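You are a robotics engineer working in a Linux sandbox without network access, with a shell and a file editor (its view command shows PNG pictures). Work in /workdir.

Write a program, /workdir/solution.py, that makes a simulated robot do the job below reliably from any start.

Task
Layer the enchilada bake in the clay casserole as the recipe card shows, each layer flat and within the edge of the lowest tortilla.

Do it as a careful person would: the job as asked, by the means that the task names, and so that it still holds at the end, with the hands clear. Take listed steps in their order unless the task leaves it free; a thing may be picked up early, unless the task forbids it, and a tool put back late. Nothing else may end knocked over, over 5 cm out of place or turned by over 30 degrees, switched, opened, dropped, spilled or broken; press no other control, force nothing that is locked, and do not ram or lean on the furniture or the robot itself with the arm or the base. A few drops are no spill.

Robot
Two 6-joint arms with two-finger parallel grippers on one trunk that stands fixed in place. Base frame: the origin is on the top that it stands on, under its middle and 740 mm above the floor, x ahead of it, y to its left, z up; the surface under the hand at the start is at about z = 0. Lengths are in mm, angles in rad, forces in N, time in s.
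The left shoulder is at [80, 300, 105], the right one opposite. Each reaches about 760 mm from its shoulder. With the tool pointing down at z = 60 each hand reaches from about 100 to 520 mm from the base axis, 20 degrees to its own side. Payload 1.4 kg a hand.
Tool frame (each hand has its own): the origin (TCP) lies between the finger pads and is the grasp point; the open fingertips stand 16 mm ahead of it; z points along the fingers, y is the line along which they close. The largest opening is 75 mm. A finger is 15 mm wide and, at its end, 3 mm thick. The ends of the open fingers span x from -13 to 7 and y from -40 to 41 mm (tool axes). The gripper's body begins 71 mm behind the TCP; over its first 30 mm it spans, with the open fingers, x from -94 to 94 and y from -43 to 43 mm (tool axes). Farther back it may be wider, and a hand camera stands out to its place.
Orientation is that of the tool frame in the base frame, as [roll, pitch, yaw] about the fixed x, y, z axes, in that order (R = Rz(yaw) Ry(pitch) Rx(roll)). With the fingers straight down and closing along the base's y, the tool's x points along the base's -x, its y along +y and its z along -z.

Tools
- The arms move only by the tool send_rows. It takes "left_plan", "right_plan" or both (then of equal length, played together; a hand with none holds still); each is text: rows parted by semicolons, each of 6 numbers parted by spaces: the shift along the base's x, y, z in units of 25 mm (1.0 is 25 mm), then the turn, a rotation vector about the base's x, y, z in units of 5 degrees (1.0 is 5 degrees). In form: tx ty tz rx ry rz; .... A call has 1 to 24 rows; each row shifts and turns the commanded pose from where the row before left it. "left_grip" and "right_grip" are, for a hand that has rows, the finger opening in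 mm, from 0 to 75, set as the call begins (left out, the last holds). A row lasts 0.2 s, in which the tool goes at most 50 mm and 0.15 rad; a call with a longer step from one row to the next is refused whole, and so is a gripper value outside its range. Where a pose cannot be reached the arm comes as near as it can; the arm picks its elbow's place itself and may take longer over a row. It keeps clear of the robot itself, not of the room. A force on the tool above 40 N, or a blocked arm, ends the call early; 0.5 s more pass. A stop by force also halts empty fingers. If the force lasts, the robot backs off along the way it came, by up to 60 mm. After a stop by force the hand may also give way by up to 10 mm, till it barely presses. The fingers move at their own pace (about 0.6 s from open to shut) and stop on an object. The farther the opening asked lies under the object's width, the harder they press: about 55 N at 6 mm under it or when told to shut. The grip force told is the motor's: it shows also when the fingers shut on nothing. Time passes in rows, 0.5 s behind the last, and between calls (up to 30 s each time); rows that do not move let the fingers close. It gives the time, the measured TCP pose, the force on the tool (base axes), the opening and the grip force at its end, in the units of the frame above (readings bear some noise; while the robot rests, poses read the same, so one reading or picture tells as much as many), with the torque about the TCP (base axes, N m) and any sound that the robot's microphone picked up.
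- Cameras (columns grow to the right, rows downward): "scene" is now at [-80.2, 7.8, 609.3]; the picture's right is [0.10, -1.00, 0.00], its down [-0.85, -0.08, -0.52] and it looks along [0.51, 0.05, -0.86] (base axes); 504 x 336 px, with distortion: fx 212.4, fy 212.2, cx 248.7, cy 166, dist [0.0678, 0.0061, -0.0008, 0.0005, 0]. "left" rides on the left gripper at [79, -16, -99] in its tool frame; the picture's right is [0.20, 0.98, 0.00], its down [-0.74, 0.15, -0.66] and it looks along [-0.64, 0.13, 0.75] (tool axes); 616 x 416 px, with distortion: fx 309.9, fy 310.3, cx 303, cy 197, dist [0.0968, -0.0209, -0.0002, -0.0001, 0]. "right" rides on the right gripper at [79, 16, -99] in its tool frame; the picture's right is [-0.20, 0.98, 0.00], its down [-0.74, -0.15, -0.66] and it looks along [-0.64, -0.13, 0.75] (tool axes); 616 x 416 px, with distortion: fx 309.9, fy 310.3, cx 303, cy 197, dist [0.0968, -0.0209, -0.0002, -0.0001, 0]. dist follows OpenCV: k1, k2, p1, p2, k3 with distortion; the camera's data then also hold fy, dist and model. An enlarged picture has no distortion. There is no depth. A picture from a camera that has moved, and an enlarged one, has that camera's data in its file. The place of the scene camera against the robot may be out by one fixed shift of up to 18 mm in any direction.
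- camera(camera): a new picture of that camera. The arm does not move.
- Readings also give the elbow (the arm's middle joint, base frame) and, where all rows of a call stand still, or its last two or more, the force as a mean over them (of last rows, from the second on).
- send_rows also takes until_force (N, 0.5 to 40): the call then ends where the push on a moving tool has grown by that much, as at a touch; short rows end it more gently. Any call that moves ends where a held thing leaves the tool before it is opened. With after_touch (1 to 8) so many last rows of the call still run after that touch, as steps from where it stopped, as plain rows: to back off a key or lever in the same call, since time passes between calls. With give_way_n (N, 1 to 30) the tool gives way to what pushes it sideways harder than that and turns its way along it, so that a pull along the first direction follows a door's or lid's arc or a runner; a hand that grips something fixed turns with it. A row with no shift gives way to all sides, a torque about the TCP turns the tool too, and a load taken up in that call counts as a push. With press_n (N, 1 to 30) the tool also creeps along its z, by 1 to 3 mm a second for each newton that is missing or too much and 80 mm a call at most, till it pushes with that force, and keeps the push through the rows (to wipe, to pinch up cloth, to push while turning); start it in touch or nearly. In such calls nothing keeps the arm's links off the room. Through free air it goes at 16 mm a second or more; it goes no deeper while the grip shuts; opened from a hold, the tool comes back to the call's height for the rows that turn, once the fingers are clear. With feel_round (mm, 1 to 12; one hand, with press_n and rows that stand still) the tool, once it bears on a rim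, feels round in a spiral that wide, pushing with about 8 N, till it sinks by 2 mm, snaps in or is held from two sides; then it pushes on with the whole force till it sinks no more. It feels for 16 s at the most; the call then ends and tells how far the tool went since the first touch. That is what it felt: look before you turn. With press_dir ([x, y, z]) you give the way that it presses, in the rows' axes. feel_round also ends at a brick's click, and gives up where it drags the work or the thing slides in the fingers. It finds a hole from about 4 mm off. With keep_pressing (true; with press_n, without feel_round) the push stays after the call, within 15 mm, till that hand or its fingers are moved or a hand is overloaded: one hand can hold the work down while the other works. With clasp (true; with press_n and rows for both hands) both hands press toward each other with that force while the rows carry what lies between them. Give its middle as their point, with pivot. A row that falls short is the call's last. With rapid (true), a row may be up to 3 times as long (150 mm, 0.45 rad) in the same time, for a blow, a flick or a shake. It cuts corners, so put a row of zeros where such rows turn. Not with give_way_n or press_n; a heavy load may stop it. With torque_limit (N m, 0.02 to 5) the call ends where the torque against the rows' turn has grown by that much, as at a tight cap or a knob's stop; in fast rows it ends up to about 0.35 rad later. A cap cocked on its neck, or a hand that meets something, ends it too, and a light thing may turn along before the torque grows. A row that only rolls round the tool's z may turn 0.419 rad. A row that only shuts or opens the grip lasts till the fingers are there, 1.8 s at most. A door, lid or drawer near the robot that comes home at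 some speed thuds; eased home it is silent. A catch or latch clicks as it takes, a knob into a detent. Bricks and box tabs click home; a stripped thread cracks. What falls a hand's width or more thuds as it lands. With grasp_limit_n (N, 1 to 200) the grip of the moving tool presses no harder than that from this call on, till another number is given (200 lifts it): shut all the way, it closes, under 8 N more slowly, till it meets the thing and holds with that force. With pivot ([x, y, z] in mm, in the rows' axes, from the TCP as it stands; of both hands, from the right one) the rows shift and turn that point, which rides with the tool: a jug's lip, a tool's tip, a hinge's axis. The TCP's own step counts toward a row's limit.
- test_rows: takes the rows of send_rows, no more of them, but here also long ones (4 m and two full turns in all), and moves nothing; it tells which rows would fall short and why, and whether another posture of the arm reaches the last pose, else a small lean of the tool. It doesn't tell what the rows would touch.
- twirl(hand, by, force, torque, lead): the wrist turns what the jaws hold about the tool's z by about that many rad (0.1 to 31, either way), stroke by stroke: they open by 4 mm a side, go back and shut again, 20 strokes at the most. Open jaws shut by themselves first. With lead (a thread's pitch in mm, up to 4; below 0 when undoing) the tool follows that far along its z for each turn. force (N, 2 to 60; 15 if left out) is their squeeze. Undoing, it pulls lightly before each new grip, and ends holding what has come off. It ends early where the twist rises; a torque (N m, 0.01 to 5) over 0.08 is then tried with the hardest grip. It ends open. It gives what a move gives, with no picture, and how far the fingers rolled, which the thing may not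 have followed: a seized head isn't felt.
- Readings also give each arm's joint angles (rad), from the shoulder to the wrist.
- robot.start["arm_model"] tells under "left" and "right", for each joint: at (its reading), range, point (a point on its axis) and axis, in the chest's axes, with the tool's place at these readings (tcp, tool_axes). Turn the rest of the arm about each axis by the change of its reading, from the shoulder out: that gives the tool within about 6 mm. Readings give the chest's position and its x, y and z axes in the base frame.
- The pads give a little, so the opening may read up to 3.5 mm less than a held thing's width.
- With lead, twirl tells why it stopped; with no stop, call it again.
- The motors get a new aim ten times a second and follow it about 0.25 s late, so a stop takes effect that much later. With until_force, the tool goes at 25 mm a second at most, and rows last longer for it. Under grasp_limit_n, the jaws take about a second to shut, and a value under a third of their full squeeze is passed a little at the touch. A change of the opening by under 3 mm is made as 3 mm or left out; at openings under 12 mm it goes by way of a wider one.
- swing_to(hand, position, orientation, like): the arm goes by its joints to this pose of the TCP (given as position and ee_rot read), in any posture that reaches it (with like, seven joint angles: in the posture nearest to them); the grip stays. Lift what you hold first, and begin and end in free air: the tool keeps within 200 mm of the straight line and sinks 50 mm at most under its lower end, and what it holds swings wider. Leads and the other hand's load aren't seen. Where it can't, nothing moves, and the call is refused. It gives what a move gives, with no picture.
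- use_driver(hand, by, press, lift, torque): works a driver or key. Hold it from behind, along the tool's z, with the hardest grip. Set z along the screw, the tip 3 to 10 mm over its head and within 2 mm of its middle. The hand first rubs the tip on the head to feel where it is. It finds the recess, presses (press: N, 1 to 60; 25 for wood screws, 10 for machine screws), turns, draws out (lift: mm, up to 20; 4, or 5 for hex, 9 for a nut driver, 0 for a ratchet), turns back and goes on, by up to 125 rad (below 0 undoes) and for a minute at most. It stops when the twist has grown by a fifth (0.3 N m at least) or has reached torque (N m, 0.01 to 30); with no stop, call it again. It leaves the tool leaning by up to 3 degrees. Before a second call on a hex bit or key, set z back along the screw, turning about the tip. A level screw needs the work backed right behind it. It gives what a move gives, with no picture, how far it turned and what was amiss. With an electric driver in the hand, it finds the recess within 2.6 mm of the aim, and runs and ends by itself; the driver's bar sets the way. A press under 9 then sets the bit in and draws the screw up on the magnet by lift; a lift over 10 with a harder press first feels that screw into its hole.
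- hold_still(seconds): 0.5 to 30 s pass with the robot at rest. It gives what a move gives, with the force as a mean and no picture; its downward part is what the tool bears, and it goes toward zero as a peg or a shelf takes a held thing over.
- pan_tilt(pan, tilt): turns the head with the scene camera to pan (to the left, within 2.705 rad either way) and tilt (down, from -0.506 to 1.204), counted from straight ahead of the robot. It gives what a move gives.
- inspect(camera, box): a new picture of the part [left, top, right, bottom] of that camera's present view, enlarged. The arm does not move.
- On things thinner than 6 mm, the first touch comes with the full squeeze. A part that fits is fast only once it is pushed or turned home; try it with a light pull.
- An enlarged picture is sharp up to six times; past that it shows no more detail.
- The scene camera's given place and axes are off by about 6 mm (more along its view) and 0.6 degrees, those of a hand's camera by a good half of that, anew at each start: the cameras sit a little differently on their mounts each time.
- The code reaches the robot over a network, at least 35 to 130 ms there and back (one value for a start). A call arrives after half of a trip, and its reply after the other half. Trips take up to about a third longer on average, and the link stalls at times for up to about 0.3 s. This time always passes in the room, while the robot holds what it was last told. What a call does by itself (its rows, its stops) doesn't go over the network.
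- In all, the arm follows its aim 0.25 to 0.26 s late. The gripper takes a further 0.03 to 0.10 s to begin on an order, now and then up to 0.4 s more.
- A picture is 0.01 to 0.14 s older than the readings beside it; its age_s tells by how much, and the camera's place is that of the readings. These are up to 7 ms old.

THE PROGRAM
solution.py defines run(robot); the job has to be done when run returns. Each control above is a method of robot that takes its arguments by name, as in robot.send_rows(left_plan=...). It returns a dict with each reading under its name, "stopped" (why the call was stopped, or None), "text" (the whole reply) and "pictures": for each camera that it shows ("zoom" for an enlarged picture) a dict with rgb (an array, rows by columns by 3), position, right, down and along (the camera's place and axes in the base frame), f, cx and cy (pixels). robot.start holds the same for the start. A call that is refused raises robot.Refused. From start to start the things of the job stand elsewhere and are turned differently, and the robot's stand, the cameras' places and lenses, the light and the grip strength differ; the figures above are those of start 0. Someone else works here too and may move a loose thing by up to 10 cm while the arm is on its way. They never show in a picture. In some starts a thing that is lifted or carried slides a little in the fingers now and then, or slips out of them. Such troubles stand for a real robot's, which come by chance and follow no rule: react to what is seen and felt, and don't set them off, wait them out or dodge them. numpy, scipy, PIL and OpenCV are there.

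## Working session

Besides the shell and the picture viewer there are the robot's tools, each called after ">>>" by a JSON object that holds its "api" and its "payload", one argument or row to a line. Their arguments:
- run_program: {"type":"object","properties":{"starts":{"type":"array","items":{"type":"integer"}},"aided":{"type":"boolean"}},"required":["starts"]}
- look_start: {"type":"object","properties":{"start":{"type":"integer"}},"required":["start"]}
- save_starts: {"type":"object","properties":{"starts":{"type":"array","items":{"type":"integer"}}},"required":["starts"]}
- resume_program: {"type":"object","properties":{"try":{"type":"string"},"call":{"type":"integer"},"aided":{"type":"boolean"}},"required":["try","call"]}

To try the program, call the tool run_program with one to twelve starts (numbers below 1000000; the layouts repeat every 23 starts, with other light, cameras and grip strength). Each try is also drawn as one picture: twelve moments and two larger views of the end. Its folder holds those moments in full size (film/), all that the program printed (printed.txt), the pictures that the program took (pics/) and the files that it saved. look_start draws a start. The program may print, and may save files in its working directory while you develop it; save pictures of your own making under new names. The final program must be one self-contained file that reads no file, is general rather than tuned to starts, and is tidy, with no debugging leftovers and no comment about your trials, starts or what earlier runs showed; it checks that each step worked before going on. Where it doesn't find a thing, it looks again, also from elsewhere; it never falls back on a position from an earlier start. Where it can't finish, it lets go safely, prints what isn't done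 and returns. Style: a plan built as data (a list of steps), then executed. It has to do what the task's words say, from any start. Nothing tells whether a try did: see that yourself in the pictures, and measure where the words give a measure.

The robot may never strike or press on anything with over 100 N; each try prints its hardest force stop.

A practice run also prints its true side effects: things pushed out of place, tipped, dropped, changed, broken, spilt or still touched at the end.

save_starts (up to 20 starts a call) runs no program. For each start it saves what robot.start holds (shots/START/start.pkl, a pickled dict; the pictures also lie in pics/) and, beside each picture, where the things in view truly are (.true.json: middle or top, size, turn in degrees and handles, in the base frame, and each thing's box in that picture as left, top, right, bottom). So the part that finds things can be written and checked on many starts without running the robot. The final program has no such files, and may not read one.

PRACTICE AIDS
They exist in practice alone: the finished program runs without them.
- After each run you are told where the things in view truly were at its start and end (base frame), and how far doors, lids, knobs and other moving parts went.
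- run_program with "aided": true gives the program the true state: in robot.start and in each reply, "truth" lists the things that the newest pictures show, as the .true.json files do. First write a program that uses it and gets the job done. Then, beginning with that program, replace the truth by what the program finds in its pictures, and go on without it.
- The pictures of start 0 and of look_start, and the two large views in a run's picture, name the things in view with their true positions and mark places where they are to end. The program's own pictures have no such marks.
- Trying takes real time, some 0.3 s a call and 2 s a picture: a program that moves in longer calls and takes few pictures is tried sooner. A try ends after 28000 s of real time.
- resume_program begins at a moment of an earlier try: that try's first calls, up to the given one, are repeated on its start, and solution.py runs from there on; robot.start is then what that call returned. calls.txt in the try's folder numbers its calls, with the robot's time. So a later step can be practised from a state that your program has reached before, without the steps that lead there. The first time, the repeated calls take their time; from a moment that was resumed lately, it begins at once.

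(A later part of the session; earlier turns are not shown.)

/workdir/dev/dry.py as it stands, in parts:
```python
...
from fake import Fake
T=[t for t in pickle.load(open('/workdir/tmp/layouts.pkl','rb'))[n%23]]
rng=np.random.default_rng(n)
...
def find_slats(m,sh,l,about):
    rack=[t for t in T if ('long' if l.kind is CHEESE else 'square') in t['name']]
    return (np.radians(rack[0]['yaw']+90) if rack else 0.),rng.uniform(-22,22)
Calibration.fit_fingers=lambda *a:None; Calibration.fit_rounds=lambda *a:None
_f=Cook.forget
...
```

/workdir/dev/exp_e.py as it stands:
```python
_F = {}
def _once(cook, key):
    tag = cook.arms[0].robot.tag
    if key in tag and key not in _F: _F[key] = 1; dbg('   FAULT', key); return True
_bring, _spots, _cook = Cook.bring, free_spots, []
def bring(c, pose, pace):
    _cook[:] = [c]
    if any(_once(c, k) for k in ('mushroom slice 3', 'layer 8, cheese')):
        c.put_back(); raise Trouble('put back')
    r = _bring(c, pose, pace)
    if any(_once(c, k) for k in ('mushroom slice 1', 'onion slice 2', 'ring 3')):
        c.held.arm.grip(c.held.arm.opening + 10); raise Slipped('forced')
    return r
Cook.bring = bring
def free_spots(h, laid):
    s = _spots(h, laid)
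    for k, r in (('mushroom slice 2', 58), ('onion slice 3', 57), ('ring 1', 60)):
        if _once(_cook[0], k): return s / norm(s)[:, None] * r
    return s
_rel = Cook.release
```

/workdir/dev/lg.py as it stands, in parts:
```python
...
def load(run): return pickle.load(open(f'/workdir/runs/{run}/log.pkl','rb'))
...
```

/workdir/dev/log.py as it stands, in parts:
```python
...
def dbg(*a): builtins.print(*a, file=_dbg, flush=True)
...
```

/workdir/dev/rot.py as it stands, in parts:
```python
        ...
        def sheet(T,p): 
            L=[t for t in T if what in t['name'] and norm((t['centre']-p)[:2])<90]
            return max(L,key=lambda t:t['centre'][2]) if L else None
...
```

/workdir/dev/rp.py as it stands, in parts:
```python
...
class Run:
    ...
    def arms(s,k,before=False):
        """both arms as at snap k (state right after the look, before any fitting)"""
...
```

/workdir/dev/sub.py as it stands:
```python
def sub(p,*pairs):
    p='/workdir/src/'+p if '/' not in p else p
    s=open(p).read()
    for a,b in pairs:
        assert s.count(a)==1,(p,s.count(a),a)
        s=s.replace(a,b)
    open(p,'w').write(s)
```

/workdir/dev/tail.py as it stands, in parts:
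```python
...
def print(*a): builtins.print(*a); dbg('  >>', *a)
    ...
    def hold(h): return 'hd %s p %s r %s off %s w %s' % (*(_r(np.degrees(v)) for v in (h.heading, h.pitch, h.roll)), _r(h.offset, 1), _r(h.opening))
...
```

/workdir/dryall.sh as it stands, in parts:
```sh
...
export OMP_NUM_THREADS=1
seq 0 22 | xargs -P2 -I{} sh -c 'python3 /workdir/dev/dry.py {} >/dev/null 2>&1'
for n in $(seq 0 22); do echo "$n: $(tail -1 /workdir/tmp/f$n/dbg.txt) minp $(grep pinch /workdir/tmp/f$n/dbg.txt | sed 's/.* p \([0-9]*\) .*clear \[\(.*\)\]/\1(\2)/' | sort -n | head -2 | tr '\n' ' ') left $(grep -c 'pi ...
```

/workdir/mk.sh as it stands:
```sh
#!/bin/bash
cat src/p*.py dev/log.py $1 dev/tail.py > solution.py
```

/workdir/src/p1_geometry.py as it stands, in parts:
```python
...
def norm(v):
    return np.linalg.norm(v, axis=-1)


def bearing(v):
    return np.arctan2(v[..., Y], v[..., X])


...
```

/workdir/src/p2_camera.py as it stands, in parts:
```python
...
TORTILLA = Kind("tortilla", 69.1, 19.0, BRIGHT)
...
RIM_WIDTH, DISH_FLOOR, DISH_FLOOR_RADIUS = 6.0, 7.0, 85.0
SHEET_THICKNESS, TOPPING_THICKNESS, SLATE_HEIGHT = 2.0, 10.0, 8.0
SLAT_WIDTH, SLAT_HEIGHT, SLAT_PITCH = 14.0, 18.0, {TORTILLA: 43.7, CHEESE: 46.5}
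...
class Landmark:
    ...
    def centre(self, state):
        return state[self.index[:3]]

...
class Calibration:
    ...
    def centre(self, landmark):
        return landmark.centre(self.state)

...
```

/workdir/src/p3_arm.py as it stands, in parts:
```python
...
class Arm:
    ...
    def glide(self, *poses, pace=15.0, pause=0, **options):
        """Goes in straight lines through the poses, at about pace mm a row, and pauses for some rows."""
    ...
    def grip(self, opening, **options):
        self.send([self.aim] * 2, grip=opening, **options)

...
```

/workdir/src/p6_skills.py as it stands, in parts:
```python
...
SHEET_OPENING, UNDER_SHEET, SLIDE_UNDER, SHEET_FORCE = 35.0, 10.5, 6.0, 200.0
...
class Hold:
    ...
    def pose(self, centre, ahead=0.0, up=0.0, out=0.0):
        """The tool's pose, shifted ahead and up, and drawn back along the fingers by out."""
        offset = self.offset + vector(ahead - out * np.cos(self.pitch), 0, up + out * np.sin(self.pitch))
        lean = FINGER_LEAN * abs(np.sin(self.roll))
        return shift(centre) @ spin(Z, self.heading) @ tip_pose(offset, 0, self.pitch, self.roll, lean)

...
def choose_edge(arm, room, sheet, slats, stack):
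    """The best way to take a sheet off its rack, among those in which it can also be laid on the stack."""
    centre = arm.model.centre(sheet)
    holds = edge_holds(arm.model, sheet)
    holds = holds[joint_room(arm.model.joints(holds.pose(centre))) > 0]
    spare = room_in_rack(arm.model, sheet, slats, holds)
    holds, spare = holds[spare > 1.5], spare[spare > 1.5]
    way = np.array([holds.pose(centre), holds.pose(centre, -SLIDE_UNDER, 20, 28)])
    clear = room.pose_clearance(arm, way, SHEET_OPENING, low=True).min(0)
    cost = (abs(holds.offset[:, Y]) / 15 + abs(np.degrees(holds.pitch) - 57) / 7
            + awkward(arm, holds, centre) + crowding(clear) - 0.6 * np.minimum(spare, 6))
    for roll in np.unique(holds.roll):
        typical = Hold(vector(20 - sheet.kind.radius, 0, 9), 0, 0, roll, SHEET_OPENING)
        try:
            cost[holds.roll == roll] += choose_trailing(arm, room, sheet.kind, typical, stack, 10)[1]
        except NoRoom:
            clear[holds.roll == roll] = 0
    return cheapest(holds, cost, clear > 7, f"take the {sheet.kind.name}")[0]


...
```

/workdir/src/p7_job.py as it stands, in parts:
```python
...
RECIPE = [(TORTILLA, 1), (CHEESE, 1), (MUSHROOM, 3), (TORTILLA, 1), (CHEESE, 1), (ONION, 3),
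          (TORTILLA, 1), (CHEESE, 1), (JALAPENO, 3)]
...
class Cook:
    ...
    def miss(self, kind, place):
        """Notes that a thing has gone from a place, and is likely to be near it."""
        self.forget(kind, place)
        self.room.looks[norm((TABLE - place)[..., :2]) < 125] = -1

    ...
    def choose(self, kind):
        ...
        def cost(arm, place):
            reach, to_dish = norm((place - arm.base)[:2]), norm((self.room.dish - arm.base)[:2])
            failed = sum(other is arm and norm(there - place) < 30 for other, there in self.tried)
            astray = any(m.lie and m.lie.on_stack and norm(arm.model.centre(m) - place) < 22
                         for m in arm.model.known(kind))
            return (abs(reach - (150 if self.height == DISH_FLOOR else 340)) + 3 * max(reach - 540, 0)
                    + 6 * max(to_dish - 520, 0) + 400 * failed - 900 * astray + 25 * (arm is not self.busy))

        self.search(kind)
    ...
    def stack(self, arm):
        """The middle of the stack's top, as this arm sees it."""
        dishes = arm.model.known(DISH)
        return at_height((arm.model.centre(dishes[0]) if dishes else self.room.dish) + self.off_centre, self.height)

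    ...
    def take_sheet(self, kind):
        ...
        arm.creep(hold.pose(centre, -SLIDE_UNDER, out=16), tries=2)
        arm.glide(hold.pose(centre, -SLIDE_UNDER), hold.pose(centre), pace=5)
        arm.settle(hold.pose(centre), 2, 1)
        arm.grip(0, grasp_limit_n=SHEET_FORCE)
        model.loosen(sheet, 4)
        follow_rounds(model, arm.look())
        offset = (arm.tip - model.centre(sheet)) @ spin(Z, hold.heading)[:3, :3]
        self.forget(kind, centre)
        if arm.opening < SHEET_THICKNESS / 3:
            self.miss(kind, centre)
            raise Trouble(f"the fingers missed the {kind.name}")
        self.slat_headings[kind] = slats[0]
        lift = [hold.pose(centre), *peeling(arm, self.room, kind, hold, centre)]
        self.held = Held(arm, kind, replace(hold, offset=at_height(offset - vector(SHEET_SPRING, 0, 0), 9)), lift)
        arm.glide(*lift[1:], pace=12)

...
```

View /workdir/tmp/z1.png

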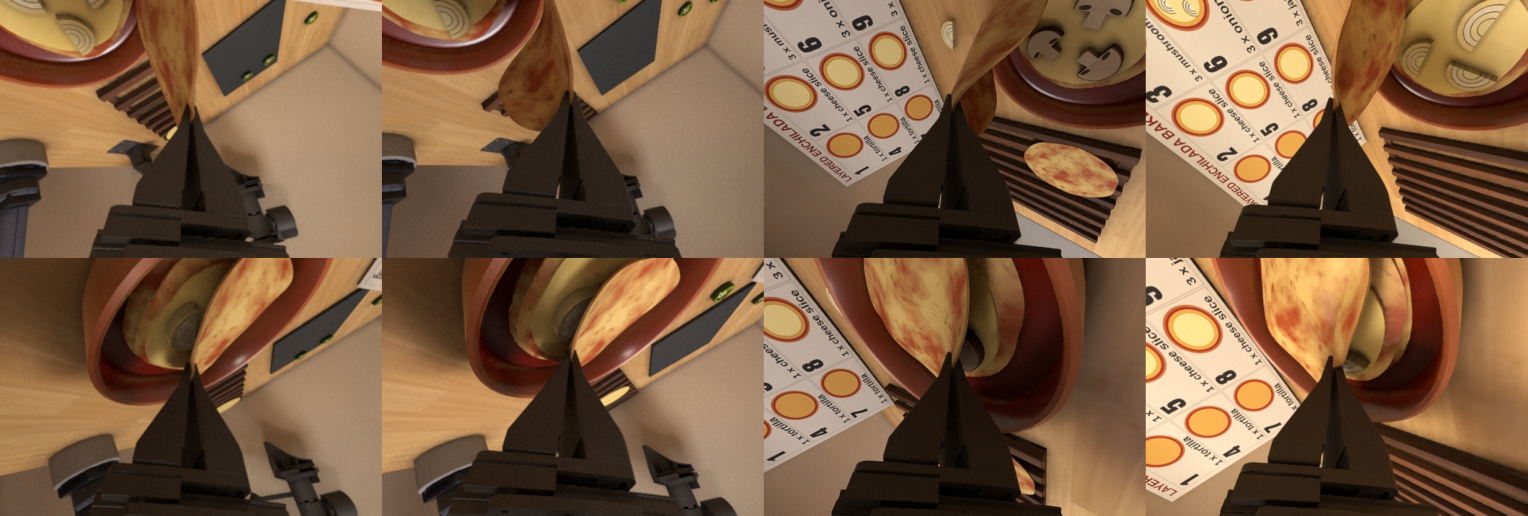

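```bash
cd /workdir && for d in runs/020_start{14,22,31,9,25} runs/021_start{8,14} runs/022_start{10,13}; do echo $d; grep -A1 "slats.* to" $d/dbg.txt | grep -v '^--' | paste - - | sed 's/racks.*edge//; s/  */ /g' | cut -c1-130; done
```

```text
runs/020_start14
 slats 13 gap -0.10000000000000142 left [382,385,19] hd 10 p 57 r -90 off [-50.1,-3.0,-1.0] w 35 spare 5.0
 slats 14 gap 3.3999999999999986 left [220,435,19] hd 195 p 65 r 90 off [-51.5,-3.0,-3.1] w 35 spare 4.7
 slats 13 gap -5.100000000000001 left [255,273,19] hd 195 p 65 r -90 off [-51.3,9.0,-3.1] w 35 spare 5.0
runs/020_start22
 slats 4 gap -0.6000000000000014 left [386,422,19] hd 5 p 57 r -90 off [-50.3,3.0,-1.0] w 35 spare 4.0
 slats 4 gap 4.149999999999999 left [233,494,19] hd 5 p 57 r -90 off [-49.7,6.0,-1.0] w 35 spare 4.9
 slats 4 gap -5.600000000000001 left [245,329,19] hd 185 p 69 r 90 off [-49.5,6.0,-3.2] w 40 spare 5.4
runs/020_start31
 slats -3 gap 1.6499999999999986 left [423,347,19] hd 355 p 57 r -90 off [-50.3,0.0,-1.0] w 35 spare 5.0
 slats -3 gap 4.399999999999999 left [281,438,19] hd 355 p 57 r -90 off [-49.9,3.0,-1.0] w 35 spare 5.0
 slats -4 gap -5.350000000000001 left [271,273,19] hd 355 p 69 r -90 off [-46.8,-6.0,-3.2] w 40 spare 5.0
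runs/020_start9
 slats 2 gap 3.8999999999999986 left [275,547,19] hd 0 p 57 r -90 off [-49.9,3.0,-1.0] w 35 spare 5.1
 slats 2 gap 0.8999999999999986 left [423,468,19] hd 0 p 57 r -90 off [-50.4,0.0,-1.0] w 35 spare 4.7
 slats 1 gap -5.100000000000001 left [277,382,19] hd 0 p 69 r -90 off [-46.8,-6.0,-3.2] w 40 spare 5.5
runs/020_start25
 slats 0 gap 1.3999999999999986 left [384,461,19] hd 0 p 57 r -90 off [-50.3,3.0,-1.0] w 35 spare 4.1
 slats 0 gap 4.899999999999999 left [237,544,19] hd 0 p 57 r -90 off [-49.9,6.0,-1.0] w 35 spare 4.6
 slats 0 gap -5.100000000000001 left [238,379,19] hd 175 p 69 r 90 off [-49.6,-3.0,-3.2] w 40 spare 4.6
runs/021_start8
 slats -4 gap -1.6000000000000014 left [423,347,19] hd 355 p 57 r -90 off [-50.2,-3.0,-1.0] w 35 spare 4.6
 slats -4 gap 4.149999999999999 left [281,438,19] hd 355 p 57 r -90 off [-49.9,3.0,-1.0] w 35 spare 4.9
 slats -4 gap -3.6000000000000014 left [271,273,19] hd 165 p 69 r 90 off [-48.7,-12.0,-3.2] w 40 spare 4.2
runs/021_start14
 slats 12 gap -0.3500000000000014 left [382,385,19] hd 10 p 57 r -90 off [-50.2,-3.0,-1.0] w 35 spare 4.7
 slats 14 gap 3.1499999999999986 left [220,435,19] hd 190 p 61 r 90 off [-50.6,-9.0,-2.0] w 35 spare 4.8
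 slats 13 gap -3.1000000000000014 left [255,273,19] hd 190 p 65 r -90 off [-52.0,0.0,-3.1] w 35 spare 5.1
runs/022_start10
 slats 5 gap -3.6000000000000014 left [223,242,19] hd 185 p 69 r -90 off [-49.7,3.0,-3.2] w 40 spare 4.5
runs/022_start13
 slats 0 gap -5.850000000000001 left [218,318,19] hd 175 p 69 r 90 off [-49.7,0.0,-3.2] w 40 spare 4.5
```

```bash
cd /workdir && python3 - <<'E'
import sys; sys.path.insert(0,'dev')
from sub import sub
sub('dev/dry.py',("""    return (np.radians(rack[0]['yaw']+90) if rack else 0.),rng.uniform(-22,22)
""","""    if l.kind is TORTILLA:
        P=sorted(W0,key=lambda p:p[0]); a,b=sorted(P[:2],key=lambda p:p[1]); i=np.argmin([norm(p-m.centre(l)) for p in (a,b,P[2])])
        return (np.radians(rack[0]['yaw']+90) if rack else bearing(b-a)-np.pi/2-np.radians(4)),(-5,4,0)[i]
    return (np.radians(rack[0]['yaw']+90) if rack else 0.),rng.uniform(-22,22)
W0=[c for k,c,y in W if k is TORTILLA]
if os.environ.get('TORT'): RECIPE[:]=[(TORTILLA,1)]*3
"""))
E
cat > tmp/h2.sh <<'E'
export TORT=1 OMP_NUM_THREADS=1
seq 0 22 | xargs -P2 -I{} sh -c 'python3 /workdir/dev/dry.py {} >/dev/null 2>&1'
for n in $(seq 0 22); do echo "$n: $(grep ' edge ' tmp/f$n/dbg.txt | awk '{printf "%s/%s/%s ", $5,$7,$15}') $(grep -c '>> layer' tmp/f$n/dbg.txt)"; done | paste - - -
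E
bash tmp/h2.sh
```

```text
0: 170/69/4.6 355/57/4.4 350/57/4.8  0	1: 15/69/5.1 15/57/5.0 10/69/4.8  0	2: 175/69/4.6 355/57/4.8 0/57/4.4  0
3: 5/57/4.0 35/57/1.9 5/57/5.0  0	4: 15/65/5.0 0/57/4.9 5/57/5.0  0	5: 165/69/4.8 350/57/4.9 345/57/5.0  0
6: 5/69/5.1 0/57/5.0 5/57/4.6  0	7: 355/69/5.1 350/57/4.8 355/57/5.0  0	8: 160/69/2.8 355/57/5.0 355/57/4.4  0
9: 0/69/5.1 355/57/4.7 355/57/3.7  0	10: 215/57/2.1 10/57/4.8 160/57/2.5  0	11: 15/69/5.1 5/57/4.8 10/57/4.9  0
12: 0/69/5.1 0/57/5.0 355/57/5.0  0	13: 175/69/4.4 0/57/4.6 185/65/5.2  0	14: 185/69/5.1 10/57/4.9 160/57/2.4  0
15: 10/69/5.1 5/57/4.7 15/57/4.8  0	16: 10/69/4.5 0/57/5.0 5/57/5.0  0	17: 180/69/4.1 5/57/4.7 5/57/3.7  0
18: 355/69/4.7 345/57/5.0 350/57/4.8  0	19: 170/69/5.1 350/57/4.1 175/69/5.1  0	20: 165/69/4.4 350/57/4.4 345/57/4.8  0
21: 170/65/4.9 350/57/4.6 345/57/4.4  0	22: 175/69/4.8 355/57/4.9 5/57/4.3  0	
```

```bash
cd /workdir && cp src/p6_skills.py tmp/p6.bak && sed -i 's|abs(np.degrees(holds.pitch) - 57) / 7|abs(np.degrees(holds.pitch) - 57) / 2|' src/p6_skills.py && bash tmp/h2.sh; cp tmp/p6.bak src/p6_skills.py
```

```text
0: 145/57/2.0 355/57/4.4 350/57/4.8  0	1: 165/61/1.8 15/57/5.0 225/57/1.8  0	2: 150/57/2.0 355/57/4.8 0/57/4.4  0
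3: 5/57/4.0 35/57/1.9 5/57/5.0  0	4: 345/57/2.3 0/57/4.9 5/57/5.0  0	5: 155/57/3.4 350/57/4.9 345/57/5.0  0
6: 5/69/5.1 0/57/5.0 5/57/4.6  0	7: 345/57/5.0 350/57/4.8 355/57/5.0  0	8: 160/69/2.8 355/57/5.0 355/57/4.4  0
9: 150/57/2.4 355/57/4.7 355/57/3.7  0	10: 215/57/2.1 10/57/4.8 160/57/2.5  0	11: 345/57/2.1 5/57/4.8 10/57/4.9  0
12: 335/57/1.6 0/57/5.0 355/57/5.0  0	13: 170/65/3.6 0/57/4.6 150/57/2.2  0	14: 215/61/1.9 10/57/4.9 160/57/2.4  0
15: 345/57/1.7 5/57/4.7 15/57/4.8  0	16: 10/69/4.5 0/57/5.0 5/57/5.0  0	17: 175/65/3.8 5/57/4.7 5/57/3.7  0
18: 140/57/1.6 345/57/5.0 350/57/4.8  0	19: 195/65/1.7 350/57/4.1 140/57/1.7  0	20: 135/53/1.8 350/57/4.4 345/57/4.8  0
21: 140/57/2.2 350/57/4.6 345/57/4.4  0	22: 175/69/4.8 355/57/4.9 5/57/4.3  0	
```

```bash
cd /workdir && python3 - <<'E'
import sys,pickle; sys.path.insert(0,'dev')
from sub import sub
sub('p6_skills.py',
('''    """The best way to take a sheet off its rack, among those in which it can also be laid on the stack."""
''','''    """The best way to take a sheet off its rack, among those in which it can also be laid on the stack.

    In a steep grip a sheet may turn a little, which matters most for a tortilla that has to match the lowest.
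    """
'''),
('''    cost = (abs(holds.offset[:, Y]) / 15 + abs(np.degrees(holds.pitch) - 57) / 7
''','''    leeway = 2.5 if sheet.kind is TORTILLA and stack[Z] > DISH_FLOOR else 7
    cost = (abs(holds.offset[:, Y]) / 15 + abs(np.degrees(holds.pitch) - 57) / leeway
'''))
sub('p7_job.py',
('''        if arm.opening < SHEET_THICKNESS / 3:
            self.miss(kind, centre)
''','''        if not SHEET_THICKNESS / 3 < arm.opening < SLAT_WIDTH / 2:
            arm.grip(hold.opening)
            arm.glide(hold.pose(centre, -SLIDE_UNDER, out=26), pace=8)
            self.miss(kind, centre)
'''),
('''400 * failed - 900 * astray + 25 * (arm is not self.busy))''','''400 * failed - 900 * astray
                    + 25 * (arm is not self.busy))'''))
L=pickle.load(open('tmp/layouts.pkl','rb'))
F=[[t['centre'][:2] for t in L[n] if 'cass' in t['name']][0] for n in (0,3,22)]
sub('dev/exp_e.py',("    if key in tag and","    if any(norm(np.array(t['centre'][:2]) - f) < 1.5 for t in cook.arms[0].robot.start['truth'] if 'cass' in t['name'] for f in %s) and key in tag and"%F),
("'mushroom slice 3', 'layer 8, cheese'","'layer 8, cheese',"))
print(F)
E
grep -h "grip 0 -> [0-9]\.[0-9] " runs/02[01]*/dbg.txt | awk '{print $4}' | sort -n | sed -n '1p;$p'; bash tmp/h2.sh | head -7 | cut -c1-140; ./mk.sh dev/exp_e.py
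```

```text
[[352.0, 129.0], [252.0, -216.0], [295.0, 127.0]]
0.0
2.6
0: 170/69/4.6 355/57/4.4 350/57/4.8  0	1: 15/69/5.1 15/57/5.0 225/57/1.8  0	2: 175/69/4.6 355/57/4.8 0/57/4.4  0
3: 5/57/4.0 35/57/1.9 5/57/5.0  0	4: 15/65/5.0 0/57/4.9 5/57/5.0  0	5: 165/69/4.8 350/57/4.9 345/57/5.0  0
6: 5/69/5.1 0/57/5.0 5/57/4.6  0	7: 355/69/5.1 350/57/4.8 355/57/5.0  0	8: 160/69/2.8 355/57/5.0 355/57/4.4  0
9: 0/69/5.1 355/57/4.7 355/57/3.7  0	10: 215/57/2.1 10/57/4.8 160/57/2.5  0	11: 15/69/5.1 5/57/4.8 10/57/4.9  0
12: 0/69/5.1 0/57/5.0 355/57/5.0  0	13: 175/69/4.4 0/57/4.6 150/57/2.2  0	14: 185/69/5.1 10/57/4.9 160/57/2.4  0
15: 10/69/5.1 5/57/4.7 15/57/4.8  0	16: 10/69/4.5 0/57/5.0 5/57/5.0  0	17: 180/69/4.1 5/57/4.7 5/57/3.7  0
18: 355/69/4.7 345/57/5.0 350/57/4.8  0	19: 170/69/5.1 350/57/4.1 140/57/1.7  0	20: 165/69/4.4 350/57/4.4 345/57/4.8  0
```

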